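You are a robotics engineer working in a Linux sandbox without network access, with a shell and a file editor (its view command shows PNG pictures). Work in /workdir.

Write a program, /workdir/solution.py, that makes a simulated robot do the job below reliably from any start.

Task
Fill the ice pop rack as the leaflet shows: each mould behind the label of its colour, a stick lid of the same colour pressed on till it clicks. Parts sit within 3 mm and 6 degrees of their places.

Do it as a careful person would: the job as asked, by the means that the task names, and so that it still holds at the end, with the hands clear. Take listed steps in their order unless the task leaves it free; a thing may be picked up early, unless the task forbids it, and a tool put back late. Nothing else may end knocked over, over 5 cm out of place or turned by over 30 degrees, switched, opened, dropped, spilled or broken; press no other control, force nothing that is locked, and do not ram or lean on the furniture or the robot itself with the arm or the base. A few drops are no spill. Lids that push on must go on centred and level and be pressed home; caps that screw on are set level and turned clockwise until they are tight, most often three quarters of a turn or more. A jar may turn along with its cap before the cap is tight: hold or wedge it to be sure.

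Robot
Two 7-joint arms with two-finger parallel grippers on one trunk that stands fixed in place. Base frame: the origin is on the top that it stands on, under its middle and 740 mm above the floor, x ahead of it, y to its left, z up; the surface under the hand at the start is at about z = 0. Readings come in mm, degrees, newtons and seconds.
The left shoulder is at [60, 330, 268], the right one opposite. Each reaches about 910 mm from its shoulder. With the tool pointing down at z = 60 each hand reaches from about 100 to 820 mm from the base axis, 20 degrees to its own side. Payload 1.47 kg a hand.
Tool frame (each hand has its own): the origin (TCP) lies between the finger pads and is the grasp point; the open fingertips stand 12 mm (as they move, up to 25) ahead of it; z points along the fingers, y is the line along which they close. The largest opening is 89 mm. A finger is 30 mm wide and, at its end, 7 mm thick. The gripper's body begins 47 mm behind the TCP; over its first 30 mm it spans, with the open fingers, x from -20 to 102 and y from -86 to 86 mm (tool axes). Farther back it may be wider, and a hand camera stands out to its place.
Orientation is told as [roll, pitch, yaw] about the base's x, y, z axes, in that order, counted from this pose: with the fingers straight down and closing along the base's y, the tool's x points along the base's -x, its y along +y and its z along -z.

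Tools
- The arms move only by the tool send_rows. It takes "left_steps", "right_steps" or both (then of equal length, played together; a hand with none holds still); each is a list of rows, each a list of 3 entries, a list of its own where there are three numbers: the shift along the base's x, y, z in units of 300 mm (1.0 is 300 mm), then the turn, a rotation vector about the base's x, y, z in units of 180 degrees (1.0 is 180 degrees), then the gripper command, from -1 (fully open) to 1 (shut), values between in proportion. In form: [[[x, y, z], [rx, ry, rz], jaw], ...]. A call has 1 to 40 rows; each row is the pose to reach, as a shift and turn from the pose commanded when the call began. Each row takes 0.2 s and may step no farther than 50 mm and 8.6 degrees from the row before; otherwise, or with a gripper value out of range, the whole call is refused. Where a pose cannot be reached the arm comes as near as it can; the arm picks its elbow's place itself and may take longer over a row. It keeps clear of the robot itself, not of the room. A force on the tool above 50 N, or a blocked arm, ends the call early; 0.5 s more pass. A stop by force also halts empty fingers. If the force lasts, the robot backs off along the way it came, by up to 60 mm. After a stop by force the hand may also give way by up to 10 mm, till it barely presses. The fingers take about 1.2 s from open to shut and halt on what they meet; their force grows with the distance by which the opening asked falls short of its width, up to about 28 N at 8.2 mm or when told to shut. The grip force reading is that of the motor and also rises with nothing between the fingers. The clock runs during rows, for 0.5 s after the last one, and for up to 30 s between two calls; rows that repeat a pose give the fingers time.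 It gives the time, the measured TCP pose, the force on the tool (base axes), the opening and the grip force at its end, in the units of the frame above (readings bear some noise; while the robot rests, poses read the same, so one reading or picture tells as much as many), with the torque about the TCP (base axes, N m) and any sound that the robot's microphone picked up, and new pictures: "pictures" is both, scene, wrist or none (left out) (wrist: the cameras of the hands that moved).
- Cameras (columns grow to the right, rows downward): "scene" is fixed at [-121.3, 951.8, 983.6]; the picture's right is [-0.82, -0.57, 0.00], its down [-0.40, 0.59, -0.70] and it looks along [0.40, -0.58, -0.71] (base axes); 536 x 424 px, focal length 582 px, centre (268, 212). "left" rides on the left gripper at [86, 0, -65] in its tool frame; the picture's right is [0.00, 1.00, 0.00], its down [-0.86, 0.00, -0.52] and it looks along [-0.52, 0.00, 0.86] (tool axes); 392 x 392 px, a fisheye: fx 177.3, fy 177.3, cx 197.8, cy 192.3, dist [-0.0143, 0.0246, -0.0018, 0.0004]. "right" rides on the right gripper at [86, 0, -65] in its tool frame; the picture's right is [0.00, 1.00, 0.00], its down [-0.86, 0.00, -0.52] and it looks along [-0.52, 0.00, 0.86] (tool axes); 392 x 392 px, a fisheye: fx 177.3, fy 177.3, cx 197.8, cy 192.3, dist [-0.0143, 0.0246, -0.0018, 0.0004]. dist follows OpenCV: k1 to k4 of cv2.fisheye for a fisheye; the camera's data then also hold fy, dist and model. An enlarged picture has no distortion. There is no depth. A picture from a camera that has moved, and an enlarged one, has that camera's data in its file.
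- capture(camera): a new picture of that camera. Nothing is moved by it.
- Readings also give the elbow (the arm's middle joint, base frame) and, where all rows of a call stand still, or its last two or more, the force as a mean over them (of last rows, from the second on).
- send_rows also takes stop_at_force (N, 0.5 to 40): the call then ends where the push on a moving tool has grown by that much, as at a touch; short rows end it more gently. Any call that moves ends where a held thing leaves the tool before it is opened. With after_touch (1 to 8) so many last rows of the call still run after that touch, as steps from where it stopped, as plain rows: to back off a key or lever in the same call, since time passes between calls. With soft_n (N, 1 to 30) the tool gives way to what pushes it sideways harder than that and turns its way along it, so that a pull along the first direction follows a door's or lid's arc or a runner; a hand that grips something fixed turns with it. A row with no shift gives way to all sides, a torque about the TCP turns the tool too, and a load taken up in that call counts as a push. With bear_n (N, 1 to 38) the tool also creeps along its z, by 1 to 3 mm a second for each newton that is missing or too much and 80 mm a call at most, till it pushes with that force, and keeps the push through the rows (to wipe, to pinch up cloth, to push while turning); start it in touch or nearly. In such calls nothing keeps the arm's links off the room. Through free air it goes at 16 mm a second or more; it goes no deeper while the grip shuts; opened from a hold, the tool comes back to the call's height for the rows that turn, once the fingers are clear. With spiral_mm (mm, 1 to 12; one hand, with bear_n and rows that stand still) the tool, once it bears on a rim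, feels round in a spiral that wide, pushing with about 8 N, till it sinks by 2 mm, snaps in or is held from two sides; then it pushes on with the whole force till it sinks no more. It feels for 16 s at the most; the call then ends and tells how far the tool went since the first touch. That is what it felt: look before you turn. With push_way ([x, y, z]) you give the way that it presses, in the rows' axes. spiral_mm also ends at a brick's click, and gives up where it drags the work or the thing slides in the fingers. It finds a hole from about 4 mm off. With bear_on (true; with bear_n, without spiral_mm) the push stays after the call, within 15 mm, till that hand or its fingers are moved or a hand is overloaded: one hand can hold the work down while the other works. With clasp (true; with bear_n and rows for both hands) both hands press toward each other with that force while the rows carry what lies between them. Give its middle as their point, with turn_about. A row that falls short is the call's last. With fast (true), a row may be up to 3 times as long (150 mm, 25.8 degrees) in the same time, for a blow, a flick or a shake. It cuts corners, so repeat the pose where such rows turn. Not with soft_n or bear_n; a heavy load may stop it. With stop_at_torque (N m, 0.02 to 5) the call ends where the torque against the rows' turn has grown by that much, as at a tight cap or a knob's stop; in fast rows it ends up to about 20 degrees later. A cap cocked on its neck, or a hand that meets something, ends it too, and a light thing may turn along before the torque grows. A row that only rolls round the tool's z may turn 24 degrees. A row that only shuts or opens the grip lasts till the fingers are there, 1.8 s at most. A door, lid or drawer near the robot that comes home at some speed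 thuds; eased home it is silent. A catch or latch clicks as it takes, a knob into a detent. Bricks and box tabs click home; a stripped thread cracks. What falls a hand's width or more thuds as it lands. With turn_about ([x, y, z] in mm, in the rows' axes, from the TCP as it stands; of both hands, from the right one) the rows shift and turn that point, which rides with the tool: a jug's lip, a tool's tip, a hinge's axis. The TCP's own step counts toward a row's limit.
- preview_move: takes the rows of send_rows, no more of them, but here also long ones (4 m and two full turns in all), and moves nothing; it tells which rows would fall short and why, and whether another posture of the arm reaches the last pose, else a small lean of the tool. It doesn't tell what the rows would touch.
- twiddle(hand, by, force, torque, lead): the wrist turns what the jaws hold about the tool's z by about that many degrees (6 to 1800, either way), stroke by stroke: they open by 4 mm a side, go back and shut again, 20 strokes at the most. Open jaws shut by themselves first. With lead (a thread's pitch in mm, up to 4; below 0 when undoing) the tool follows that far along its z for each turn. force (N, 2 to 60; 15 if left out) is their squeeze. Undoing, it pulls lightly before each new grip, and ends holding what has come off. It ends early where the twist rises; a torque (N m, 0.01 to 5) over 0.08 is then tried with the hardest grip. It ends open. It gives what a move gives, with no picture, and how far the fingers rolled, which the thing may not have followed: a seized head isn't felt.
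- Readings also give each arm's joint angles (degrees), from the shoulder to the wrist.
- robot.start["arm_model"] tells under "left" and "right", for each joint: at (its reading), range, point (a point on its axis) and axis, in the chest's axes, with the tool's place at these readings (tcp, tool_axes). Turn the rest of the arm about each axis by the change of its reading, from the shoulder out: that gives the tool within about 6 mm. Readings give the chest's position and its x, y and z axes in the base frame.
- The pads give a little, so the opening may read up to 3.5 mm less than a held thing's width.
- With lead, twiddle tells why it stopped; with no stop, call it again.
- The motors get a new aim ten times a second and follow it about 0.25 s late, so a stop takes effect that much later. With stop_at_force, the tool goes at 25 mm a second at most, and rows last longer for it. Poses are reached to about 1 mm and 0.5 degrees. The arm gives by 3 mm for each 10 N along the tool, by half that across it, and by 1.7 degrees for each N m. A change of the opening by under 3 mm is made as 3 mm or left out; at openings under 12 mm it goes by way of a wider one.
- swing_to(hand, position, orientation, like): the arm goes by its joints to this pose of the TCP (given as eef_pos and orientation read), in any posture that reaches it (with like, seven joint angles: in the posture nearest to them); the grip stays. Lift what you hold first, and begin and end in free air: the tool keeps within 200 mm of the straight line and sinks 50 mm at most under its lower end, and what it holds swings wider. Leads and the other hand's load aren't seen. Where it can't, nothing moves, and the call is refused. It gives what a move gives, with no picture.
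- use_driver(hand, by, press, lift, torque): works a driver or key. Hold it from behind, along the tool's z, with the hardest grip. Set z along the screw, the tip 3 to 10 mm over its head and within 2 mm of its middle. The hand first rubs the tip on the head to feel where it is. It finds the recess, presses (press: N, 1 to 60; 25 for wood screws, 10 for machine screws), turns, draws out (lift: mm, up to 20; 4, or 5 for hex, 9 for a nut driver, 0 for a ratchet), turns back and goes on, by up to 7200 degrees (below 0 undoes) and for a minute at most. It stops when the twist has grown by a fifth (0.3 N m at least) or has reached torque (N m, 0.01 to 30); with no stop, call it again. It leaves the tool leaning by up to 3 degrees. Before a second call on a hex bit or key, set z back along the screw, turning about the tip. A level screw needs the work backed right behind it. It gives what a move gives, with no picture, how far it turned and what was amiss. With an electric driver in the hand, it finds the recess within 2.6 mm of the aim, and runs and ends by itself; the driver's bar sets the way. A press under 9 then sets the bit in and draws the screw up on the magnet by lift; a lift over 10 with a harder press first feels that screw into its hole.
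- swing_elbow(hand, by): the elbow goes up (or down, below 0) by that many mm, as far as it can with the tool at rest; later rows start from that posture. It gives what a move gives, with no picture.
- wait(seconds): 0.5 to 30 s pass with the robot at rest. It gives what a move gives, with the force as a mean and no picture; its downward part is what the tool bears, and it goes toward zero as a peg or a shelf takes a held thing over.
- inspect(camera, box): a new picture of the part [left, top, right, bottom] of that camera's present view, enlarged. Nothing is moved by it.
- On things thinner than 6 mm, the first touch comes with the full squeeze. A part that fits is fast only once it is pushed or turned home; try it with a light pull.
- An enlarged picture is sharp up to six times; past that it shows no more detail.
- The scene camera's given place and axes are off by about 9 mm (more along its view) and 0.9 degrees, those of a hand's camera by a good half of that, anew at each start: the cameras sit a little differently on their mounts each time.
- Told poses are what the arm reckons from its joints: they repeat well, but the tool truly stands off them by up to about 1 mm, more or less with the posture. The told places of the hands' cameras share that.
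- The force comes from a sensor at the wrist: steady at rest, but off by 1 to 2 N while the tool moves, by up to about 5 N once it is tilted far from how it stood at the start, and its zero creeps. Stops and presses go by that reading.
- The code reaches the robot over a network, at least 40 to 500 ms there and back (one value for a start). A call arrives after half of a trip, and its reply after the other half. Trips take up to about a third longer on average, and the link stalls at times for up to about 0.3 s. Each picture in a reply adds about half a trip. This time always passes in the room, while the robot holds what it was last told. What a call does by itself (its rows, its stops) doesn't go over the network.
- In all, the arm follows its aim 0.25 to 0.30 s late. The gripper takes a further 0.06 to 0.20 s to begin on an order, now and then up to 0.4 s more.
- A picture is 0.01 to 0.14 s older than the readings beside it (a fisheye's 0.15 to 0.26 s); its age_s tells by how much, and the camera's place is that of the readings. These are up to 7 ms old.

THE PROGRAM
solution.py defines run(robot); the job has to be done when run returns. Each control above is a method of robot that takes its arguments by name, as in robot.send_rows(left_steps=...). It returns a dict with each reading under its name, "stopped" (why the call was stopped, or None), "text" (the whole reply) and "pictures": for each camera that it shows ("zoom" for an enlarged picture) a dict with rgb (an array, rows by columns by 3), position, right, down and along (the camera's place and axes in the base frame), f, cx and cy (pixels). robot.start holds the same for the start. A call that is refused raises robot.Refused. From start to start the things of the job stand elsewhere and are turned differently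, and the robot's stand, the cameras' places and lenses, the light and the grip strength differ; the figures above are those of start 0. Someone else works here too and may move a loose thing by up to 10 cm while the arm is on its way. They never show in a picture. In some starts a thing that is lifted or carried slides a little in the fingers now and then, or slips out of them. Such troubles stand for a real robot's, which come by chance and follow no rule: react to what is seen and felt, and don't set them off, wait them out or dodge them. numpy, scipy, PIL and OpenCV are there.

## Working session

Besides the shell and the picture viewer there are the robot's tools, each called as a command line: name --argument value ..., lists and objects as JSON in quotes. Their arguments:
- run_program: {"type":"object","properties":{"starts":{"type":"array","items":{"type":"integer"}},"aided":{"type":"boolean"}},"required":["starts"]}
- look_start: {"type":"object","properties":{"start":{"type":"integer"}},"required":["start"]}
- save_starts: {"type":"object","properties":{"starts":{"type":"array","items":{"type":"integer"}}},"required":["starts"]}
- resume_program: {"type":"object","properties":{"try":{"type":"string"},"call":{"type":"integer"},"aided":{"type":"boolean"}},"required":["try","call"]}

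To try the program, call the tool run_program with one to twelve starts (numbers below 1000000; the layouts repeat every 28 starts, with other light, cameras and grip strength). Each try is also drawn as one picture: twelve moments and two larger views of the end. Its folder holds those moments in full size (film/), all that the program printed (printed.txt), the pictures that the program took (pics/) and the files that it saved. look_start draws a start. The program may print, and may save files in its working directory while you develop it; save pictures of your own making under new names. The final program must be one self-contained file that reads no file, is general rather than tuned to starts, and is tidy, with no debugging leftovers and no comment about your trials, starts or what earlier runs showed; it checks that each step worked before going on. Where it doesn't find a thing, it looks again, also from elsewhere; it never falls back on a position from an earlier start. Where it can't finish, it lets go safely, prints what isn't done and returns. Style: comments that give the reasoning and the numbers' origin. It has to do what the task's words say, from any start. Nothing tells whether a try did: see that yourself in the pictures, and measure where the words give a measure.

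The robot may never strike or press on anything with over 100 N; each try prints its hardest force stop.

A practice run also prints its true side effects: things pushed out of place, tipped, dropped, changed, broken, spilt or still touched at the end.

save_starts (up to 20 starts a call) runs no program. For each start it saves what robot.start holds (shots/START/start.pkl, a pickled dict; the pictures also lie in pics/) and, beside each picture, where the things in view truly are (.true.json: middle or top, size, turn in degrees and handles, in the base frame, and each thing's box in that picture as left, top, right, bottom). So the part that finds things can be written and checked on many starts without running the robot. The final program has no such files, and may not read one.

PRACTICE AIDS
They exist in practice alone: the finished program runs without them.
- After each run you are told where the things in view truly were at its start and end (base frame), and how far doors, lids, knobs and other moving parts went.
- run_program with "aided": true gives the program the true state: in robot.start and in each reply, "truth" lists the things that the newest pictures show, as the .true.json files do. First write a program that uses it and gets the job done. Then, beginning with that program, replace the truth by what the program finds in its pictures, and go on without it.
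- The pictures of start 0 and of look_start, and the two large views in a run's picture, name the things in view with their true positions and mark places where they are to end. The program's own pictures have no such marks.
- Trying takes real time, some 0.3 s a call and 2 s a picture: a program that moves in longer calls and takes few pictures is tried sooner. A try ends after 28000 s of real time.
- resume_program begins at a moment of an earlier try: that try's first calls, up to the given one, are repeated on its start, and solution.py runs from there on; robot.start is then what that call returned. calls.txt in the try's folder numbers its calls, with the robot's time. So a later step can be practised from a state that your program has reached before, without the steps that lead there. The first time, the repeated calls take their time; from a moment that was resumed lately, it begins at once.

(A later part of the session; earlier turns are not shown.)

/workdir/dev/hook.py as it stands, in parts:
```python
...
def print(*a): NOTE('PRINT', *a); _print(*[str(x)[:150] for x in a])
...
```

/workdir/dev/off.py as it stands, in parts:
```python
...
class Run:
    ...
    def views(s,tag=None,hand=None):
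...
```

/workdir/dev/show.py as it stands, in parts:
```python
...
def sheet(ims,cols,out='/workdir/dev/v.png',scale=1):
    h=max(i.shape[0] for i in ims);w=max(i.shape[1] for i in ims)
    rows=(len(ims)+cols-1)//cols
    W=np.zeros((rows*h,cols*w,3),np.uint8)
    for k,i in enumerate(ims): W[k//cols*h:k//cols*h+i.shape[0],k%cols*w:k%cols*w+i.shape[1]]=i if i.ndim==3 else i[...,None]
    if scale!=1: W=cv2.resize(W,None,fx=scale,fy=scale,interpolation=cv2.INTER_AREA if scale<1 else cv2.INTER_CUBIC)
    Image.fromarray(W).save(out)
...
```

```bash
cd /workdir && cat src/40_parts.py
```

```text
# ---------------------------------------------------------------- moulds and lids

class Part:
    """A mould or a lid. at is the middle of its rim or of its disc's top, axis
    points to its upper side, and yaw is the way that a lid's handle is wide."""

    def __init__(self, kind, colour, at, axis=UP, yaw=0.0):
        self.kind, self.colour, self.yaw = kind, colour, yaw
        self.at, self.axis = np.array(at, float), np.array(axis, float)

    def tilt(self):
        return np.degrees(np.arccos(np.clip(self.axis[2], -1.0, 1.0)))

    def hull(self):
        """Points round the two ends of its body."""
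        top, bottom, length = BODY[self.kind]
        across = np.linalg.svd(self.axis[None])[2][1:]
        circle = ring(1.0, count=18)[0][:, :2] @ across
        return self.at + np.vstack([(top + 2) * circle, (bottom + 2) * circle - length * self.axis])

    def columns(self):
        """Upright cylinders that cover the part, as (x, y, radius, top)."""
        level = np.hypot(*self.axis[:2])
        pieces = ([(0, 23.5), (15, 10), (30, 10), (-20, 5), (-45, 5)] if self.kind == "lid" else
                  [(0, 22), (-22, 21), (-44, 19), (-62, 18)])
        return [(*(self.at + h * self.axis)[:2], r, self.at[2] + h * self.axis[2] + r * level + (5 if h > 0 else 1))
                for h, r in pieces]


def unit(v):
    return v / (np.linalg.norm(v, axis=-1, keepdims=True) + 1e-9)


def bearings(at, axis, eye):
    """The eye's height along the axis and distance from it, and two directions
    across the axis: toward the eye, and to the side."""
    height = ((eye - at) * axis).sum(-1, keepdims=True)
    across = eye - at - height * axis
    return height, np.linalg.norm(across, axis=-1, keepdims=True) + 1e-6, unit(across), np.cross(axis, unit(across))


def outline_of(kind, at, axis, eye, count, swell=(0.0, 0.0)):
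    """Points and directions of the edges of bodies, as seen from eye; the direction
    is NaN where the body hides the point. swell widens the outside and the mouth."""
    top, bottom, length = np.add(BODY[kind], [swell[0], swell[0], 0.0])
    at, axis = at[..., None, :], axis[..., None, :]
    height, away, near, side = bearings(at, axis, eye)
    # The wall turns out of sight at the angle whose cosine this is.
    limit = np.clip((top + (top - bottom) * height / length) / away, -1.0, 1.0)
    a = np.linspace(0, 2 * np.pi, count, endpoint=False)[:, None]
    out, along = np.cos(a) * near + np.sin(a) * side, np.cos(a) * side - np.sin(a) * near
    facing = np.cos(a) > limit
    pieces = [(at + bottom * out - length * axis, along, facing ^ (height < -length))]
    if kind == "lid":
        pieces.append((at + top * out, along, facing ^ (height > 0)))
    else:
        # Where one looks into a mould, the edge of its dark mouth outshines the thin rim's.
        pieces.append((at + np.where(height > 0, MOUTH + swell[1], top) * out, along, facing | (height > 0)))
        t = np.linspace(0.1, 0.9, int(count * length / 250))[:, None]
        for s in (-1, 1):
            edge = limit * near + s * np.sqrt(1 - limit ** 2) * side
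            slope = (bottom - top) * edge - length * axis
            pieces.append((at + top * edge + t * slope, unit(slope) + 0 * t, limit < 0.9))
    return (np.concatenate([p for p, _, _ in pieces], -2),
            np.concatenate([np.where(shown, d, np.nan) for _, d, shown in pieces], -2))


def colour_shares(views, kind, at, axis):
    """For each body, how much of it the pictures show in each of the COLOURS."""
    at, axis = at[..., None, :], axis[..., None, :]
    a = np.linspace(0, 2 * np.pi, 8, endpoint=False)[:, None]
    total, count = 0.0, 0
    for view in views:
        _, _, near, side = bearings(at, axis, view.camera()[0])
        # A ring just inside the top edge covers the body from whatever side it is seen.
        depth = 0.0 if kind == "lid" else 7.0
        seen = view.sample(colour_maps, at + 17.0 * (np.cos(a) * near + np.sin(a) * side) - depth * axis)
        total, count = total + np.nansum(seen, -2), count + np.isfinite(seen).sum(-2)
    return total / np.maximum(count, 3)


def likeness(views, outline, fewest):
    """How well the pictures' edges run along each of the outlines that outline(eye)
    gives, from -1 to 1. With under fewest points a view in sight (or twice that in
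    several views), an outline counts for less."""
    total, count = 0.0, 0
    for view in views:
        uv, normal = view.normals(*outline(view.camera()[0]))
        field = pick_up(view.layer(edge_field), uv)
        nx, ny = normal[..., 0], normal[..., 1]
        agree = field[..., 0] * (nx * nx - ny * ny) + field[..., 1] * 2 * nx * ny
        total, count = total + np.nansum(agree, -1), count + np.isfinite(agree).sum(-1)
    return total / np.maximum(count, fewest * min(len(views), 2))


def handle_outline(at, frames, eye):
    """Edges of the handles of lids whose axes (wide, thick, up) are the rows of frames."""
    eye = (frames @ (eye - at)[..., None])[..., 0]
    corners = [(w, 0.0, h) for w, h in HANDLE] + [(-w, 0.0, h) for w, h in HANDLE[::-1]]
    points, directions = join([line(a, b, int(np.linalg.norm(np.subtract(a, b)) / 4) + 1)
                               for a, b in zip(corners, corners[1:] + corners[:1])])
    # The near face shows all round; the far one only where the narrow side faces the eye.
    outward = directions[:, ::-1] * [1, 0, -1]
    facing = ((eye[..., None, :] - points) * outward).sum(-1, keepdims=True) > 0
    near = np.sign(eye[..., None, 1:2]) * [0.0, HANDLE_THICK / 2, 0.0]
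    directions = directions @ frames
    return (at[..., None, :] + np.concatenate([points + near, points - near], -2) @ frames,
            np.concatenate([directions, np.where(facing, directions, np.nan)], -2))


def find_handle(views, lid):
    """Sets the way that an upright lid's handle is wide, and returns how clearly it shows."""
    yaws = np.arange(0.0, 180.0, 3.0)
    frames = np.array([turn(yaw).T for yaw in yaws])
    scores = likeness(views, lambda eye: handle_outline(lid.at, frames, eye), 15)
    lid.yaw = yaws[sum(np.roll(scores, k) * (4 - abs(k)) for k in range(-3, 4)).argmax()]
    return scores.max()


def search_parts(views, kind, at, axis, least=0.4):
    """The parts that the pictures show among these tried poses: (score, part), best first."""
    at, axis = (v.reshape(-1, 3) for v in np.broadcast_arrays(at, axis))
    shares = colour_shares(views, kind, at, axis)
    coloured = shares.max(1) > 0.6
    at, axis, shares = at[coloured], axis[coloured], shares[coloured]
    scores = np.zeros(len(at))
    for i in range(0, len(at), 4000):
        some = slice(i, i + 4000)
        scores[some] = likeness(views, lambda eye: outline_of(kind, at[some], axis[some], eye, 20), 14)
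    middles, found = at - axis * BODY[kind][2] / 2, []
    while len(scores) and scores.max() > least:
        i = scores.argmax()
        found.append((scores[i], Part(kind, COLOURS[shares[i].argmax()], at[i], axis[i])))
        scores[np.linalg.norm(middles - middles[i], axis=1) < 34] = 0.0     # no room for a second one
    return found


def fit_part(views, part, shift, tilt, axes=np.eye(3)):
    """Refines a part's pose, which is known to shift (mm) and tilt (degrees) along
    and about these axes. Returns the share of its outline that lies on edges."""
    def posed(x):
        return part.at + axes @ x[:3], Rotation.from_rotvec(axes @ x[3:6], degrees=True).apply(part.axis)

    # Blur makes bright things look wider and dark ones narrower, by about a
    # pixel. So the size is left free, and doesn't pass for distance.
    x, shares = fit_outline(views, lambda x, view: outline_of(part.kind, *posed(x), view.camera()[0], 48, x[6:]),
                            np.zeros(8), np.r_[shift, tilt, 0.5, 0.5], (3, 2, 2))
    part.at, part.axis = posed(x)
    return max(shares)


def level_grid(middle, half, z, pitch=3.0):
    xs, ys = (m + np.arange(-h, h + 1e-6, pitch) for m, h in zip(middle, half))
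    return np.stack(np.broadcast_arrays(xs[:, None], ys[None], z), -1).reshape(-1, 3)
```

```bash
cd /workdir && cat src/50_job.py
```

```text
# ---------------------------------------------------------------- the job

class Mishap(Exception):
    """A step that didn't work; the job goes on from a fresh look."""


# Places to look over a hand's side of the top from, as (x, y, yaw) for the left hand.
STATIONS = [(340, 170, 90), (300, 290, 175), (330, 420, 90)]
MORE_STATIONS = [(370, 330, 180), (280, 470, 150), (280, 90, 140), (330, 40, 90)]
LOOKING_HEIGHT, TRAVEL_HEIGHT = 250.0, 215.0
OPENING = {"mould": 60.0, "lid": 32.0}          # about 8 and 12 mm to spare on each side
HOLDING = {"mould": (36.0, 46.0), "lid": (3.0, 10.0)}


def gripper_points(gap):
    """Points all over the gripper, its camera and the wrist, in tool axes."""
    blocks = gripper_blocks(gap)[:-1] + [box([-22, 22], [-50, 50], [-50, -80]), box([-42, 42], [-55, 55], [-110, -170]),
                                         box([70, 104], [-16, 16], [-58, -92])]
    return np.unique(np.vstack([(b[:, None] + b[None]).reshape(-1, 3) / 2 for b in blocks]), axis=0)


class Job:
    def __init__(self, robot):
        self.robot = robot
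        self.hands = [Hand(robot, "left"), Hand(robot, "right")]
        self.active = None
        self.rack = self.labels = None
        self.loose = []                                 # parts seen outside the rack
        self.placed = {"mould": {}, "lid": {}}          # by the number of the hole

    # ------------------------------------------------------------ getting about

    def go(self, hand, path, **options):
        why = hand.move(path, **options)
        if why:
            raise Mishap(f"the {hand.name} hand stopped: {why}")

    def look_from(self, hand, goal, height=TRAVEL_HEIGHT):
        self.use(hand)
        self.go(hand, hand.route(goal, height), look=True)
        return hand.view

    def park(self, hand):
        # 300 mm is above the leaflet, the tallest thing here.
        self.go(hand, hand.route(pose([280, 480 * hand.side, 300], 120 * hand.side), 300))

    def use(self, hand):
        """Only one hand at a time is over the work."""
        if self.active not in (None, hand):
            self.park(self.active)
        self.active = hand

    def columns(self, without=None):
        parts = [p for p in self.loose + [*self.placed["mould"].values(), *self.placed["lid"].values()] if p is not without]
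        return np.array([c for p in parts for c in p.columns()] + [(0.0, 0.0, 60.0, 1000.0)])    # the trunk

    def clearance(self, p, points, columns):
        """How far these points of the tool stay from everything, with the hand at p.
        All things count as solid down to the top, so it holds for the way down too."""
        at = p[:3] + points @ axes_of(p).T
        beside = np.linalg.norm(at[:, None, :2] - columns[:, :2], axis=2) - columns[:, 2]
        local = (at - rack_point(self.rack, np.zeros(3))) @ turn(self.rack[2])
        return min(np.maximum(beside, at[:, 2:] - columns[:, 3]).min(), at[:, 2].min(),
                   (np.c_[abs(local[:, :2]), local[:, 2]] - [*RACK_HALF, RACK_TOP]).max(1).min())

    def choose(self, hand, options, gap, height, without=None):
        """Of (cost, pose) options, the cheapest that has room and that the arm reaches."""
        points, columns, rated = gripper_points(gap), self.columns(without), []
        for cost, p in options:
            # The wrist's last joint ends at 175 degrees; a lean shifts that somewhat.
            if abs(p[3] - hand.easy_yaw(p)) < 140:
                room = self.clearance(p, points, columns)
                if room > 1.0:
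                    rated.append((cost + 4 * max(0.0, 12 - room) + 6 * hand.cramped(p), len(rated), p))
        for _, _, p in sorted(rated)[:25]:
            if hand.reaches(hand.route(p, height)):
                return p
        return None

    # ------------------------------------------------------------ the rack

    def find_rack(self):
        for hand in self.hands:
            for x, y, yaw in ((300, 120, 90), (300, 280, 90), (300, 0, 90), (260, 120, 160)):
                view = self.look_from(hand, pose([x, y * hand.side, 300], yaw * hand.side))
                score, *rack, _ = search_rack(view, (320, 0), (200, 400), np.arange(-45, 46, 3))
                if score > 0.6:                         # the rack gives 0.8, the drainer under 0.5
                    return np.array(rack)
        raise Mishap("the rack is nowhere to be seen")

    def study_rack(self, hand, attempt):
        """Calibrates a hand's camera on the empty rack, and reads the labels."""
        views = []
        for x, y, z, yaw in ((0, 60, 170, 90), (-50, 0, 170, 165), (0, 30, 230, 50), (-75, 0, 145, 10)):
            at = rack_point(self.rack, [x, (y + 20 * attempt) * hand.side, z + 10 * attempt])
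            views.append(self.look_from(hand, pose(at, self.rack[2] + yaw * hand.side), 170))
        rack = calibrate(hand, views, self.rack)
        if rack is None:
            raise Mishap("the pictures of the rack don't agree")
        self.rack = rack
        self.labels = read_labels(views[-1:], rack) or self.labels
        if not self.labels:
            raise Mishap("the labels can't be read")

    def track_rack(self, views, held=None):
        """Keeps the rack's place up to date; pictures from near by also take out
        the arm's own error at that spot."""
        free = [hole for i, hole in enumerate(HOLES) if i not in self.placed["mould"]]
        rims = [ring(MOUTH, HOME["mould"]) if i not in self.placed["lid"] else ring(BODY["lid"][0] - 0.5, HOME["lid"] - 2)
                for i in self.placed["mould"]]
        points, directions = join([rack_edges(free)]
                                  + [(p + [*HOLES[i], 0.0], d) for (p, d), i in zip(rims, self.placed["mould"])])
        if held:
            view = views[0]
            cover = view.paint([view.tcp + held.hull() @ view.axes.T]).astype(np.float32)
            shown = pick_up(cover, view.project(rack_point(self.rack, points))) == 0
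            points, directions = points[shown], directions[shown]
        rack, shares = fit_outline(views, lambda x, view: (rack_point(x, points), directions @ turn(x[2]).T),
                                   self.rack, np.array([3.0, 3.0, 1.0]), (4, 2, 2))
        NOTE("rack", np.round(rack, 1).tolist(), np.round(shares, 2))
        if max(shares) > 0.4:
            self.rack = rack
        return max(shares) > 0.4

    def home(self, kind, number):
        return rack_point(self.rack, [*HOLES[number], HOME[kind]])

    def in_place(self, views, kind, number):
        """Whether the pictures show a part of the label's colour at home in this hole."""
        home, body = self.home(kind, number), "seated" if kind == "mould" else kind
        for score, part in search_parts(views, body, level_grid(home[:2], (4, 4), home[2], 2.0), UP, 0.35)[:1]:
            share = fit_part(views, part, (2, 2, 2 if len(views) > 1 else 0.01), (0.01,) * 3)
            NOTE("in place", kind, number, part.colour, round(score, 2), round(share, 2), np.round(part.at - home, 1))
            return part.colour == self.labels[number % 3] and share > 0.6 and (abs(part.at - home) < 3.0).all()
        return False

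    # ------------------------------------------------------------ loose parts

    def standing(self, views, middle, half):
        """The upright parts that the pictures show outside the rack."""
        rated = []
        for kind, height in STANDING.items():
            grid = level_grid(middle, half, height)
            local = (grid - rack_point(self.rack, np.zeros(3))) @ turn(self.rack[2])
            for score, part in search_parts(views, kind, grid[(abs(local[:, :2]) > np.add(RACK_HALF, 12)).any(1)], UP, 0.52):
                share = fit_part(views, part, (3, 3, 0.01), (0.01,) * 3)
                # A mouth and a disc are circles of much the same size; the handle tells them apart.
                handle = find_handle(views, part) if kind == "lid" else 0.25
                if share > 0.7 and handle > 0.12:
                    rated.append((score + handle, part))
                    NOTE("  seen", kind, part.colour, np.round(part.at, 1), round(score, 2), round(share, 2), round(handle, 2))
        return [part for score, part in rated
                if all(score >= other or np.linalg.norm(part.at - rival.at) > 30 for other, rival in rated)]

    def survey(self, hand, stations, views):
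        """Looks over a hand's side, and replaces what was known of it."""
        views += [self.look_from(hand, pose([x, y * hand.side, LOOKING_HEIGHT], yaw * hand.side)) for x, y, yaw in stations]
        self.track_rack(views)
        found = self.standing(views, (330, 270 * hand.side), (290, 350))
        self.loose = found + [part for part in self.loose if part.at[1] * hand.side < -80
                              and all(np.linalg.norm(part.at - other.at) > 30 for other in found)]

    def candidates(self, kind, colour):
        """Loose parts of a kind and colour; looks farther and farther till there is one."""
        views = {hand: [] for hand in self.hands}
        hands = sorted(self.hands, key=lambda hand: hand is not self.active)
        searches = [(hand, stations) for stations in (STATIONS, MORE_STATIONS) for hand in hands]
        while True:
            parts = [part for part in self.loose if (part.kind, part.colour) == (kind, colour)]
            if parts:
                return parts
            if not searches:
                raise Mishap(f"no loose {colour} {kind} is to be seen")
            hand, stations = searches.pop(0)
            self.survey(hand, stations, views[hand])

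    def look_closely(self, hand, part, grasp):
        """Measures the part, and finds new neighbours, from over its grasp. The hand
        stays upright, with its fingertips above every part and clear of its column."""
        out = part.at[:2] - hand.shoulder
        spot = pose([*(hand.shoulder + out * max(1.0, 165 / np.linalg.norm(out))), grasp[2] + 60], grasp[3])
        while hand.cramped(spot):
            spot[2] += 5
        seen = self.standing([self.look_from(hand, spot, spot[2])], part.at[:2], (90, 90))
        near = [p for p in seen if (p.kind, p.colour) == (part.kind, part.colour) and np.linalg.norm(p.at - part.at) < 25]
        if not near:
            raise Mishap(f"the {part.colour} {part.kind} is no longer where it was")
        part.at, part.yaw = near[0].at, near[0].yaw
        self.loose += [p for p in seen if all(np.linalg.norm(p.at - known.at) > 30 for known in self.loose)]

    # ------------------------------------------------------------ picking

    def grasps(self, hand, part):
        """Ways to take an upright part from above, as (cost, pose)."""
        options = []
        for lean in range(-40, 41, 5):
            cos, sin = np.cos(np.radians(lean)), abs(np.sin(np.radians(lean)))
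            if part.kind == "mould":
                # The pads take the rim; any yaw will do, and the one for the rack is handiest.
                through, back = part.at + UP, 5.0
                yaws = [(abs(yaw - 90) / 10, yaw * hand.side) for yaw in range(-30, 331, 15)]
            else:
                # The pads take the handle's faces, their lowest corner 3 mm over the disc.
                # They turn a lid that is up to 20 degrees off; beyond that it would wedge.
                through, back = part.at + 20 * UP, (3 + fingertip(HANDLE_THICK) * cos + 15 * sin - 20) / cos
                yaw = 90 * hand.side + wrap(part.yaw - 90, 180)
                yaws = [(2 * abs(off) + abs(half) / 2, yaw + half + off) for half in (-180, 0, 180) for off in (-12, 0, 12)]
            for cost, yaw in yaws:
                p = pose(through, yaw, lean)
                options.append((cost + 3 * abs(lean), shifted(p, -back * axes_of(p)[:, 2])))
        return [(cost, p) for cost, p in options
                if all(np.linalg.norm((p - bad) / [20, 20, 20, 25, 7]) > 1 for bad in self.failed)]

    def plan_grasp(self, hand, part):
        grasp = self.choose(hand, self.grasps(hand, part), OPENING[part.kind], hand.aim[2], part)
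        if grasp is None:
            raise Mishap(f"the {hand.name} hand finds no way to take the {part.colour} {part.kind}")
        return grasp

    def pick(self, kind, colour):
        """Takes a part. Returns the hand and the part in that hand's tool axes."""
        def distance(part, hand):
            return np.linalg.norm(part.at[:2] - hand.shoulder)

        # Parts close to a shoulder need a leaning hand and so room beside them: they come last.
        part, hand = min(((p, h) for p in self.candidates(kind, colour) for h in self.hands),
                         key=lambda pair: abs(distance(*pair) - 330))
        hand = min(self.hands, key=lambda h: distance(part, h))
        self.use(hand)
        self.go(hand, [raised(hand.aim, max(hand.aim[2], TRAVEL_HEIGHT))], gap=OPENING[kind])
        if distance(part, hand) < 220:
            # Work far across leaves the elbow swung aside; here it takes its usual place again.
            self.go(hand, hand.route(pose([330, 330 * hand.side, TRAVEL_HEIGHT], 120 * hand.side), TRAVEL_HEIGHT))
            hand.lift_elbow()
        grasp = self.plan_grasp(hand, part)
        for _ in range(3):
            self.trying = grasp
            self.look_closely(hand, part, grasp)
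            planned, grasp = grasp, self.plan_grasp(hand, part)
            # A handle's way is best judged from along it.
            if kind == "mould" or abs(wrap(grasp[3] - planned[3], 180)) < 25:
                break
        NOTE("grasp", kind, colour, np.round(grasp, 1))
        self.trying = grasp
        self.go(hand, hand.route(shifted(grasp, 45 * UP), hand.aim[2]))
        self.go(hand, [grasp], guard=6, step=5, look=True)
        if kind == "mould":
            share = colour_shares([hand.view], kind, part.at, part.axis)[COLOURS.index(colour)]
        else:
            share = np.nanmean(hand.view.sample(colour_maps, part.at + np.outer(range(8, 33, 2), part.axis)), 0)[COLOURS.index(colour)]
        NOTE("between", round(share, 2))
        if share < 0.5:
            raise Mishap(f"the {colour} {kind} isn't between the fingers")
        hand.grip(0.0)
        NOTE("gap", hand.gap)
        if not HOLDING[kind][0] < hand.gap < HOLDING[kind][1]:
            raise Mishap(f"the fingers closed to {hand.gap} mm on the {colour} {kind}")
        self.loose.remove(part)
        self.taken_at = hand.aim
        # The fingers centre the part between them.
        return hand, Part(kind, colour, (part.at - hand.tcp) @ hand.axes * [1, 0, 1], unit(part.axis @ hand.axes * [1, 0, 1]))

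    # ------------------------------------------------------------ placing

    def track_held(self, hand, held):
        """Measures how the held part has slid down or swung between the pads."""
        view, level = hand.view, turn(hand.aim[3])
        swings = np.arange(-24.0, 25.0, 3.0) if held.kind == "mould" else np.zeros(1)
        tried = [(slide, swing) for slide in np.arange(-6.0, 25.0, 1.5) for swing in swings]
        frames = np.array([view.axes @ turn(0, swing) for _, swing in tried])
        at = view.tcp + frames @ held.at - np.outer([slide for slide, _ in tried], UP)
        axis = frames @ held.axis
        scores = likeness([view], lambda eye: outline_of(held.kind, at, axis, eye, 28), 8)
        scores *= colour_shares([view], held.kind, at, axis)[:, COLOURS.index(held.colour)] > 0.5
        best = (scores - 0.005 * np.linalg.norm(tried, axis=1)).argmax()
        part = Part(held.kind, held.colour, at[best], axis[best])
        share = fit_part([view], part, (0.3, 0.3, 4), (0.01, 3 if held.kind == "mould" else 0.01, 0.01), level)
        NOTE("held", np.array(tried[best]), round(scores[best], 2), round(share, 2), np.round((part.at - view.tcp) @ view.axes, 1), np.round(part.axis @ view.axes, 2))
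        if scores[best] > 0.35 and share > 0.55:
            held.at, held.axis = (part.at - view.tcp) @ view.axes * [1, 0, 1], unit(part.axis @ view.axes * [1, 0, 1])

    def pose_for(self, held, at, yaw):
        """The hand's pose that holds the part upright at this point."""
        p = pose(at, yaw, np.degrees(np.arctan2(held.axis[0], -held.axis[2])))
        return shifted(p, -axes_of(p) @ held.at)

    def place(self, hand, held, number):
        kind = held.kind
        length = BODY["mould"][2] if kind == "mould" else STICK
        # The part's lower end passes 15 mm over whatever stands near the way.
        way = np.linspace(hand.tcp[:2], self.home(kind, number)[:2], 20)
        columns = self.columns()[:-1]
        tops = [top for x, y, r, top in columns if np.linalg.norm(way - [x, y], axis=1).min() < r + 80]
        lift = max([HOME["mould"], *tops]) + 15 + length - HOME[kind]
        height = self.pose_for(held, self.home(kind, number) + lift * UP, 0)[2]
        # Close to its shoulder the arm finds its way up only in small steps.
        self.go(hand, [raised(hand.aim, height)], step=5 if np.linalg.norm(hand.tcp[:2] - hand.shoulder) < 220 else 25)
        # A lid's handle goes along the rows; the camera best hangs over the places still free.
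        turns = range(-90, 271, 15) if kind == "mould" else (-90, 90, 270)
        options = [(abs(t - 90) / 5, self.pose_for(held, self.home(kind, number), self.rack[2] + t * hand.side)) for t in turns]
        goal = self.choose(hand, options, OPENING[kind], height, self.placed["mould"].get(number))
        if goal is None:
            raise Mishap(f"the {hand.name} hand finds no way to put the {kind} in")
        twist = goal[3] - self.rack[2]

        def over(rise):
            return self.pose_for(held, self.home(kind, number) + rise * UP, self.rack[2] + twist)

        # Where the part's lower end is 10 mm over the plate, or the stick's over the rim.
        entry = (RACK_TOP if kind == "mould" else HOME["mould"]) + 10 + length - HOME[kind]
        self.go(hand, hand.route(over(entry + 10), height), look=True)
        for _ in range(3):
            for _ in range(3):
                if not self.track_rack([hand.view], held):
                    raise Mishap("the rack is no longer where it was")
                self.track_held(hand, held)
                moved = np.linalg.norm((over(entry) - hand.aim) / [1.5, 1.5, 20, 2, 2])
                self.go(hand, [over(entry)], step=15, look=moved > 1)
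                if moved <= 1:
                    break
            hand.heard = ""
            why = hand.move([over(10)], guard=4, step=5) or hand.move([over(-6)], guard=3, step=1.5)
            short = hand.tcp[2] - over(0)[2]
            NOTE("touch", round(short, 1), hand.force, hand.gap, why)
            if not HOLDING[kind][0] < hand.gap < HOLDING[kind][1]:
                raise Mishap(f"the {held.colour} {kind} has left the fingers")
            # A part may have slid a little; one that meets a rim stops about 40 mm short.
            if short < 14 and (kind == "mould" or self.press(hand)):
                break
            self.go(hand, [shifted(hand.aim, UP * (over(entry + 5)[2] - hand.aim[2]))], step=10, look=True)
        else:
            raise Mishap(f"the {held.colour} {kind} doesn't go home")
        hand.grip(OPENING[kind])
        self.taken_at = None
        self.go(hand, [shifted(hand.aim, 70 * UP)], step=20, look=True)
        if not self.in_place([hand.view], kind, number):
            raise Mishap(f"the {held.colour} {kind} doesn't sit in its place")
        self.placed[kind][number] = Part(kind, held.colour, self.home(kind, number))

    def press(self, hand):
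        """Presses a lid on till it clicks. The arm gives like a spring, so each 2 mm
        asked add about 4 N; a push fit takes 35 N at most."""
        for _ in range(18):
            if "snap" in hand.heard or "click" in hand.heard or hand.force[2] > 40:
                break
            # Following the sideways force lets the lid centre itself on the rim.
            if hand.move([shifted(hand.aim, np.r_[0.2 * hand.force[:2], -2.0])], step=1, rest=2, pressing=True):
                break
        NOTE("pressed", hand.force, hand.heard, np.round(hand.tcp - hand.aim[:3], 1))
        hand.move([raised(hand.aim, hand.tcp[2])], step=3, pressing=True)
        return "snap" in hand.heard or "click" in hand.heard

    # ------------------------------------------------------------ the whole

    def prepare(self):
        for hand in self.hands[::-1]:
            self.park(hand)
        self.rack = self.find_rack()
        for hand in self.hands:
            self.study_rack(hand, 0)
            self.survey(hand, STATIONS, [])

    def recover(self, why):
        print("trouble:", why)
        hand = self.active
        hand.read(self.robot.wait(seconds=1.5))
        if hand.asked_gap == 0 and hand.gap > 3 and self.taken_at is not None:
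            hand.move(hand.route(shifted(self.taken_at, 70 * UP), TRAVEL_HEIGHT))
            hand.move([shifted(self.taken_at, -4 * UP)], guard=3, step=4)
        self.taken_at = None
        if hand.asked_gap == 0:
            hand.grip(max(hand.gap + 16, 32))
        hand.move([raised(hand.aim, max(hand.aim[2], TRAVEL_HEIGHT))], step=20)
        if "fell short" in str(why):
            self.failed.append(self.trying)
        self.survey(hand, STATIONS, [])

    def work(self):
        self.failed, self.taken_at = [], None
        self.prepare()
        NOTE("labels", self.labels)
        # The leaflet's order: back row, front row, first the moulds and then the lids.
        for kind, numbers in (("mould", (0, 1, 2, 3, 4, 5)), ("lid", (2, 1, 0, 5, 4, 3))):
            for number in numbers:
                if kind == "lid" and number not in self.placed["mould"]:
                    continue
                for _ in range(3):
                    try:
                        self.place(*self.pick(kind, self.labels[number % 3]), number)
                        break
                    except Mishap as why:
                        self.recover(why)
                        if "no loose" in str(why):
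                            break
        self.park(self.active)
        print("placed", {k: sorted(v) for k, v in self.placed.items()})


def run(robot):
    Job(robot).work()
```

```bash
cd /workdir && cat dev/hook.py dev/off.py dev/t_c2.py dev/tr.py dev/lg.py dev/show.py; ls runs | head -80
```

```text
# ===== dev hook =====
import pickle as _pk, traceback as _tb, sys as _sys
_real_run = run
_notes = []; _spy = [None]
_print = print
def NOTE(*a): _notes.append('#%d ' % (len(_spy[0].log) - 1) + ' '.join(str(x) for x in a))
def print(*a): NOTE('PRINT', *a); _print(*[str(x)[:150] for x in a])
class _Spy:
    def __init__(s, r): s.r = r; s.start = r.start; s.Refused = r.Refused; s.log = [('start', {}, r.start, [])]
    def __getattr__(s, n):
        f = getattr(s.r, n)
        def g(**k):
            try: out = f(**k)
            except s.Refused as e: NOTE('REFUSED', n, e); raise
            fr = _sys._getframe(1); st = []
            while fr and len(st) < 7: st.append(fr.f_code.co_name); fr = fr.f_back
            s.log.append((n, k, out, st + ['']))
            if n != 'preview_move' and (out.get('stopped') or out.get('heard')):
                NOTE('   t=%s' % out.get('clock'), st[1:3], str(out.get('stopped'))[:70], out.get('heard') or '')
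            return out
        return g
def run(robot):
    spy = _spy[0] = _Spy(robot)
    try: _real_run(spy)
    except Exception: _tb.print_exc(file=_sys.stdout, limit=-3)
    _pk.dump(spy.log, open('log.pkl', 'wb')); open('notes.txt', 'w').write('\n'.join(_notes) + '\n')
import glob,pickle,sys,os,types,numpy as np,cv2,time,warnings
warnings.filterwarnings('ignore')
sys.path.insert(0,'/workdir/dev')
from show import sheet
NOTE=lambda *a:print(*a)
exec(compile(''.join(open(f).read() for f in sorted(glob.glob('/workdir/src/*.py'))),'SRC','exec'))
np.set_printoptions(suppress=True,linewidth=200)
class Run:
    def __init__(s,d):
        s.d=d;s.log=pickle.load(open(f'/workdir/runs/{d}/log.pkl','rb'))
        rob=types.SimpleNamespace(start=s.log[0][2]);s.hands={h:Hand(rob,h) for h in('left','right')}
        s.truth0=rob.start.get('truth',[])
        f=f'/workdir/runs/{d}/mount.pkl'
        if os.path.exists(f):
            for h,m in pickle.load(open(f,'rb')).items():
                if len(m)==2: s.hands[h].mount,s.hands[h].white=m
    def views(s,tag=None,hand=None):
        out=[];last=s.log[0][2]
        for i,(n,k,r,st) in enumerate(s.log):
            if 'left_eef_pos' in r: last=r
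            if i==0 or (tag and not any(st[-1].startswith(t) or t in st[:-1] for t in tag.split(','))): continue
            for h,p in (r.get('pictures') or {}).items():
                if h not in s.hands or (hand and h!=hand): continue
                H=s.hands[h];H.read(last);v=View(p,H);v.rgb=p['rgb'];v.i=i;v.truth=r.get('truth',[]);v.tag=st[-1];v.st=st;v.shot=p;out.append(v)
        return out
    def view(s,i): return [v for v in s.views() if v.i==i][0]
    def thing(s,name): return [t for t in s.truth0 if name in t['name']]
def runs(pat): return [Run(os.path.basename(d)) for d in sorted(glob.glob('/workdir/runs/'+pat)) if os.path.exists(d+'/log.pkl')]
def draw(v,pts,col=(255,0,0),im=None,k=2):
    im=cv2.resize(v.rgb,None,fx=k,fy=k,interpolation=cv2.INTER_CUBIC) if im is None else im
    for u in v.project(pts.reshape(-1,3)): cv2.circle(im,(int(round((u[0]+.5)*k-.5)),int(round((u[1]+.5)*k-.5))),1 if k>2 else 0,col,-1)
    return im
def true_parts(truth,kind):
    """upright reference points"""
    out=[]
    for t in truth:
        w=t['name'].split()
        if w[0] in COLOURS and kind in t['name']:
            out.append((w[0],np.array(t['centre'])+[0,0,33 if kind=='mould' else 7.8],t))
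    return out
from off import *
for R in runs(sys.argv[1]):
    rk=np.array(R.thing('rack')[0]['centre'])
    for h,H in R.hands.items():
        H.mount=np.zeros(6);H.white=np.zeros(3);calibrate(H,R.views('study_rack',h)[:4],np.r_[rk[:2],0.])
    pickle.dump({h:(H.mount,H.white) for h,H in R.hands.items()},open(f'/workdir/runs/{R.d}/mount.pkl','wb'))
# troubles: notes before each PRINT, and the picture before it
from off import *
import re
ims=[];back=int(sys.argv[2]) if len(sys.argv)>2 else 3
for d in sorted(glob.glob('/workdir/runs/'+sys.argv[1])):
    if not os.path.exists(d+'/notes.txt'): continue
    L=open(d+'/notes.txt').read().split('\n');R=None;last=None
    for k,l in enumerate(L):
        if 'PRINT' in l and 'placed {' not in l and 'all done' not in l:
            if l.split('PRINT')[1]==last: continue
            last=l.split('PRINT')[1]
            R=R or Run(os.path.basename(d));i=int(l.split()[0][1:])
            print(R.d[4:],'|',' | '.join(x[:110] for x in [x for x in L[:k] if 'stopped in row' not in x or 'left the' in x][-back:]),'|',l[:90])
            V=[v for v in R.views() if v.i<=i]
            im=V[-1].rgb.copy();cv2.putText(im,f'{R.d[9:]} #{V[-1].i}',(3,15),0,.55,(255,255,0),1);ims.append(im)
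if ims: sheet(ims,4)
import pickle,sys,numpy as np
def load(d): return pickle.load(open(f'/workdir/runs/{d}/log.pkl','rb'))
def line(i,e):
    n,k,r,st=e
    h='left' if 'left_steps' in k else 'right' if 'right_steps' in k else None
    s=f"#{i} {n} {st[-1] if st else ''} {'/'.join(st[1:4])} t={r.get('clock')}"
    if n=='preview_move': return s+' '+r['text'][:150]
    if h: s+=f" rows={len(k[h+'_steps'])} {r[h+'_eef_pos']} {r[h+'_orientation']} F={r[h+'_wrist_force']} gap={r[h+'_finger_gap']} q={np.round(r[h+'_joint angles']).astype(int).tolist()} el={r[h+'_elbow']}"
    ex=[l for l in r['text'].split('\n') if not l.startswith(('left_','right_','left joints','right joints','clock','chest','stops so'))]
    return (s+' '+str(ex if ex else '')).replace(', ',',')[:420]
if __name__=='__main__':
    L=load(sys.argv[1])
    for i in range(int(sys.argv[2]),min(len(L),int(sys.argv[3])+1)): print(line(i,L[i]))
import sys,pickle,numpy as np,cv2
from PIL import Image
def sheet(ims,cols,out='/workdir/dev/v.png',scale=1):
    h=max(i.shape[0] for i in ims);w=max(i.shape[1] for i in ims)
    rows=(len(ims)+cols-1)//cols
    W=np.zeros((rows*h,cols*w,3),np.uint8)
    for k,i in enumerate(ims): W[k//cols*h:k//cols*h+i.shape[0],k%cols*w:k%cols*w+i.shape[1]]=i if i.ndim==3 else i[...,None]
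    if scale!=1: W=cv2.resize(W,None,fx=scale,fy=scale,interpolation=cv2.INTER_AREA if scale<1 else cv2.INTER_CUBIC)
    Image.fromarray(W).save(out)
if __name__=='__main__':
    L=pickle.load(open(sys.argv[1]+'/log.pkl','rb'));ims=[]
    for k,(tag,h,r) in enumerate(L):
        if tag=='start':continue
        if len(sys.argv)>2 and not any(tag.startswith(a) for a in sys.argv[2].split(',')): continue
        for c,p in (r.get('pictures') or {}).items():
            if c=='scene' and tag[-1]!='S': continue
            im=p['rgb'].copy();cv2.putText(im,f'{k} {tag}',(3,15),0,.55,(255,255,0),1);ims.append(im)
    sheet(ims,4)
003_start2
004_start2
005_start2
006_start8
007_start8
008_start12
008_start17
008_start29
008_start33
008_start42
008_start8
009_start0
009_start17
009_start8
010_start8
011_start8
012_start1
012_start10
012_start11
012_start13
012_start17
012_start3
012_start4
012_start5
012_start6
012_start7
012_start8
012_start9
```

View /workdir/start0/pics/000_scene.png

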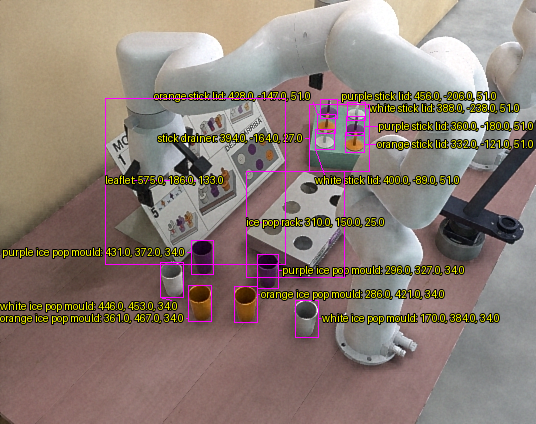

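```bash
cd /workdir && ls runs/012_start3 runs/012_start3/film; cat runs/012_start3/printed.txt | head -30; grep -n -B6 -A3 PRINT runs/012_start3/notes.txt | head -70; cat dev/t_b.py; cat dev/t_k.py
```

```text
runs/012_start3:
calls.txt
film
film.png
log.pkl
mount.pkl
notes.txt
pics
printed.txt
solution.py

runs/012_start3/film:
00_0s.png
01_27s.png
02_63s.png
03_90s.png
04_114s.png
05_143s.png
06_197s.png
07_249s.png
08_310s.png
09_386s.png
10_479s.png
11_569s.png
trouble: the left hand stopped: stopped in row 9 (left hand): the held thing left the tool; the commanded pose is now the measured one
trouble: no loose orange mould is to be seen
placed {'mould': [0, 1, 2, 3, 4], 'lid': [0, 1, 2, 3, 4]}
68-#101 in place mould 4 purple 0.9 0.83 [1.  1.8 0. ]
69-#104   seen mould orange [300.1 479.2  67. ] 0.89 1.0 0.25
70-#105 grasp mould orange [300.1 479.2  73.   90.    0. ]
71-#107 between 1.0
72-#108 gap 42.0
73-#111    t=251.5 ['go', 'place'] stopped in row 9 (left hand): the held thing left the tool; the comman 
74:#111 PRINT trouble: the left hand stopped: stopped in row 9 (left hand): the held thing left the tool; the commanded pose is now the measured one
75-#117 rack [310.2, 99.6, 0.2] [0.87 0.91 1.  ]
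76-#117   seen lid orange [189.1 -79.8  58. ] 0.53 0.9 0.62
77-#120 rack [310.4, 99.8, 0.3] [0.87 0.93 0.9 ]
--
88-#134   seen lid orange [ 247.8 -159.1   58. ] 0.82 1.0 0.57
89-#134   seen lid purple [ 234.9 -222.8   58. ] 0.81 1.0 0.62
90-#134   seen lid orange [187.7 -80.9  58. ] 0.81 0.98 0.62
91-#134   seen lid purple [ 174.3 -144.4   58. ] 0.8 1.0 0.63
92-#134   seen lid white [259.8 -95.7  58. ] 0.75 1.0 0.47
93-#134   seen lid white [ 159.7 -208.2   58. ] 0.63 1.0 0.58
94:#134 PRINT trouble: no loose orange mould is to be seen
95-#139 rack [309.7, 99.3, 0.1] [0.95 0.91 0.  ]
96-#139   seen lid purple [ 234.9 -222.6   58. ] 0.91 1.0 0.57
97-#139   seen lid orange [ 247.8 -159.    58. ] 0.87 1.0 0.61
--
162-#241 held [-1.5  0. ] 0.64 0.89 [ 5.   0.3 30.2] [-0.26  0.   -0.97]
163-#244    t=550.2 ['place', 'work'] stopped in row 9 (right hand): the force on the tool changed by as muc 
164-#244 touch 1.1 [ 0.7 -1.   0.9] 6.9 stopped in row 9 (right hand): the force on the tool changed by as much as was asked; the commanded pose now lies on the row's line, as far along as the tool got
165-#248    t=556.7 ['press', 'place'] None snap
166-#248 pressed [-1.37 -1.91 13.49] snap [0.4 1.4 7. ]
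167-#251 in place lid 3 white 0.38 0.65 [ 0.9 -1.1 -0. ]
168:#252 PRINT placed {'mould': [0, 1, 2, 3, 4], 'lid': [0, 1, 2, 3, 4]}
from off import *
P=[];N=[]
for R in runs(sys.argv[1]):
    for v in R.views('pick'):
        if v.st[1:3]!=['go','pick'] or v.gap>40: continue
        c,a,t=min(true_parts(v.truth,'lid'),key=lambda t:np.linalg.norm(t[1]-v.tcp))
        if np.linalg.norm(a-v.tcp)>45: continue
        F=turn(t['yaw']).T
        def sc(at):
            at=at+level_grid((0,0),(1.5,1.5),0,1.5)
            return (likeness([v],lambda eye:handle_outline(at,F[None].repeat(9,0),eye),15).max(),likeness([v],lambda eye:outline_of('lid',at,UP+0*at,eye,28),6).max())
        P.append(sc(a))
        for d in((8,0,0),(-8,0,0),(0,6,0),(15,0,0),(-15,0,0),(30,30,0)): N.append(sc(a+d@F))
P=np.array(P);N=np.array(N).reshape(len(P),-1,2)
print(len(P),np.percentile(np.c_[P,P.sum(1)],[0,5,50],axis=0).round(2).T.tolist())
for k in range(6): print(np.percentile(np.c_[N[:,k],N[:,k].sum(1)],[50,95,100],axis=0).round(2).T.tolist())
import off
from off import *
import collections
E=collections.defaultdict(list)
for R in runs(sys.argv[1]):
    rk=np.array(R.thing('rack')[0]['centre']);allv=R.views()
    if R.d>'009':
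        for h,H in R.hands.items():
            H.mount=np.zeros(6);H.white=np.zeros(3);calibrate(H,R.views('study_rack',h)[:4],np.r_[rk[:2],0.])
        pickle.dump({h:(H.mount,H.white) for h,H in R.hands.items()},open(f'/workdir/runs/{R.d}/mount.pkl','wb'))
    for h in R.hands:
        V=R.views('survey',h)[:3 if R.d>'009' else 2]
        for kind in STANDING:
            G=level_grid((330,270*V[0].hand.side),(290,350),STANDING[kind]);G=G[(np.abs(G-rk)[:,:2]>np.add(RACK_HALF,12)).any(1)]
            T=true_parts(sum([v.truth for v in V],[]),kind)
            for sc,p in search_parts(V,kind,G,UP,0.4):
                sh=fit_part(V,p,(3,3,.01),(.01,)*3)
                ok=any(np.linalg.norm(a-p.at)<8 and c==p.colour for c,a,_ in T)
                hs=handle_scores(V,p,np.arange(0,180,6.)).max() if kind=='lid' else 0
                e=0
                if ok and kind=='lid': e=abs(wrap(handle_yaw(V,p)-min(T,key=lambda t:np.linalg.norm(t[1]-p.at))[2]['yaw'],180))
                E[kind,ok,h].append([sc,sh,hs,e])
for k in sorted(E):
    x=np.array(E[k]);print(k,len(x),np.percentile(x,[0,10,50,90,100],axis=0).T.round(2).tolist())
```

View /workdir/runs/012_start3/film.png

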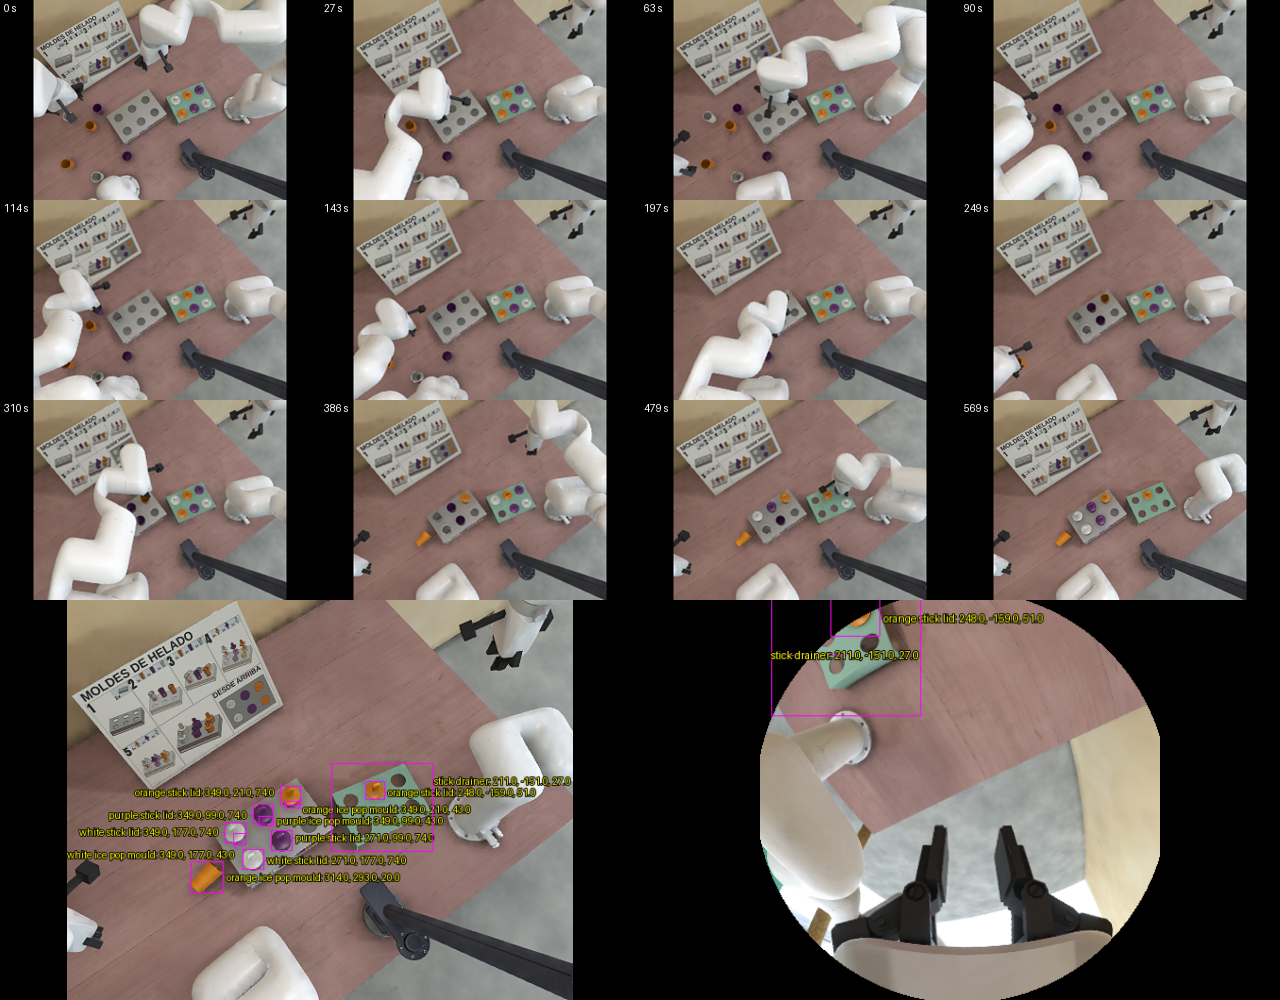

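```bash
cd /workdir && python3 - <<'E'
import sys;sys.path.insert(0,'dev')
from off import *
R=Run('012_start3')
V=[v for v in R.views() if 111<=v.i<=128]
for v in V:
    print(v.i,v.hand.name,v.tcp,[ (t['name'],t['centre'],t.get('size'),{k:t[k] for k in t if k not in('name','centre','size','box','boxes')}) for t in v.truth if 'orange ice' in t['name']])
sheet([v.rgb for v in V[:8]],4)
E
```

```text
111 left [290.8 334.1 165.1] [('orange ice pop mould', [349.0, 23.0, 43.0], [44.0, 44.0, 68.0], {'yaw': -83.0, 'tilt': 0, 'foot_top_z': [9.0, 77.0]}), ('orange ice pop mould', [315.0, 293.0, 20.0], [44.0, 44.0, 68.0], {'yaw': -165.0, 'tilt': 86, 'foot_top_z': [-14.0, 53.0]})]
115 left [340.4 169.  249.8] [('orange ice pop mould', [349.0, 23.0, 43.0], [44.0, 44.0, 68.0], {'yaw': -83.0, 'tilt': 0, 'foot_top_z': [9.0, 77.0]}), ('orange ice pop mould', [314.0, 293.0, 20.0], [44.0, 44.0, 68.0], {'yaw': -164.0, 'tilt': 86, 'foot_top_z': [-14.0, 53.0]})]
116 left [300.2 290.8 250.2] [('orange ice pop mould', [349.0, 23.0, 43.0], [44.0, 44.0, 68.0], {'yaw': -83.0, 'tilt': 0, 'foot_top_z': [9.0, 77.0]}), ('orange ice pop mould', [314.0, 293.0, 20.0], [44.0, 44.0, 68.0], {'yaw': -164.0, 'tilt': 86, 'foot_top_z': [-14.0, 53.0]})]
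117 left [329.7 420.3 250. ] [('orange ice pop mould', [349.0, 23.0, 43.0], [44.0, 44.0, 68.0], {'yaw': -83.0, 'tilt': 0, 'foot_top_z': [9.0, 77.0]}), ('orange ice pop mould', [314.0, 293.0, 20.0], [44.0, 44.0, 68.0], {'yaw': -164.0, 'tilt': 86, 'foot_top_z': [-14.0, 53.0]})]
118 left [339.7 169.5 249.9] [('orange ice pop mould', [349.0, 23.0, 43.0], [44.0, 44.0, 68.0], {'yaw': -83.0, 'tilt': 0, 'foot_top_z': [9.0, 77.0]}), ('orange ice pop mould', [314.0, 293.0, 20.0], [44.0, 44.0, 68.0], {'yaw': -164.0, 'tilt': 86, 'foot_top_z': [-14.0, 53.0]})]
119 left [300.4 290.8 250. ] [('orange ice pop mould', [349.0, 23.0, 43.0], [44.0, 44.0, 68.0], {'yaw': -83.0, 'tilt': 0, 'foot_top_z': [9.0, 77.0]}), ('orange ice pop mould', [314.0, 293.0, 20.0], [44.0, 44.0, 68.0], {'yaw': -164.0, 'tilt': 86, 'foot_top_z': [-14.0, 53.0]})]
120 left [329.9 419.3 250. ] [('orange ice pop mould', [349.0, 23.0, 43.0], [44.0, 44.0, 68.0], {'yaw': -83.0, 'tilt': 0, 'foot_top_z': [9.0, 77.0]}), ('orange ice pop mould', [314.0, 293.0, 20.0], [44.0, 44.0, 68.0], {'yaw': -164.0, 'tilt': 86, 'foot_top_z': [-14.0, 53.0]})]
122 right [ 340.3 -169.3  250.1] [('orange ice pop mould', [349.0, 23.0, 43.0], [44.0, 44.0, 68.0], {'yaw': -83.0, 'tilt': 0, 'foot_top_z': [9.0, 77.0]}), ('orange ice pop mould', [314.0, 293.0, 20.0], [44.0, 44.0, 68.0], {'yaw': -164.0, 'tilt': 86, 'foot_top_z': [-14.0, 53.0]})]
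123 right [ 299.8 -290.1  249.8] [('orange ice pop mould', [349.0, 23.0, 43.0], [44.0, 44.0, 68.0], {'yaw': -83.0, 'tilt': 0, 'foot_top_z': [9.0, 77.0]}), ('orange ice pop mould', [314.0, 293.0, 20.0], [44.0, 44.0, 68.0], {'yaw': -164.0, 'tilt': 86, 'foot_top_z': [-14.0, 53.0]})]
124 right [ 330.2 -420.1  250.2] [('orange ice pop mould', [349.0, 23.0, 43.0], [44.0, 44.0, 68.0], {'yaw': -83.0, 'tilt': 0, 'foot_top_z': [9.0, 77.0]}), ('orange ice pop mould', [314.0, 293.0, 20.0], [44.0, 44.0, 68.0], {'yaw': -164.0, 'tilt': 86, 'foot_top_z': [-14.0, 53.0]})]
126 left [370.9 329.9 249.7] [('orange ice pop mould', [349.0, 23.0, 43.0], [44.0, 44.0, 68.0], {'yaw': -83.0, 'tilt': 0, 'foot_top_z': [9.0, 77.0]}), ('orange ice pop mould', [314.0, 293.0, 20.0], [44.0, 44.0, 68.0], {'yaw': -164.0, 'tilt': 86, 'foot_top_z': [-14.0, 53.0]})]
127 left [279.5 469.8 250.3] [('orange ice pop mould', [349.0, 23.0, 43.0], [44.0, 44.0, 68.0], {'yaw': -83.0, 'tilt': 0, 'foot_top_z': [9.0, 77.0]}), ('orange ice pop mould', [314.0, 293.0, 20.0], [44.0, 44.0, 68.0], {'yaw': -164.0, 'tilt': 86, 'foot_top_z': [-14.0, 53.0]})]
128 left [280.1  90.1 249.9] [('orange ice pop mould', [349.0, 23.0, 43.0], [44.0, 44.0, 68.0], {'yaw': -83.0, 'tilt': 0, 'foot_top_z': [9.0, 77.0]}), ('orange ice pop mould', [314.0, 293.0, 20.0], [44.0, 44.0, 68.0], {'yaw': -164.0, 'tilt': 86, 'foot_top_z': [-14.0, 53.0]})]
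```

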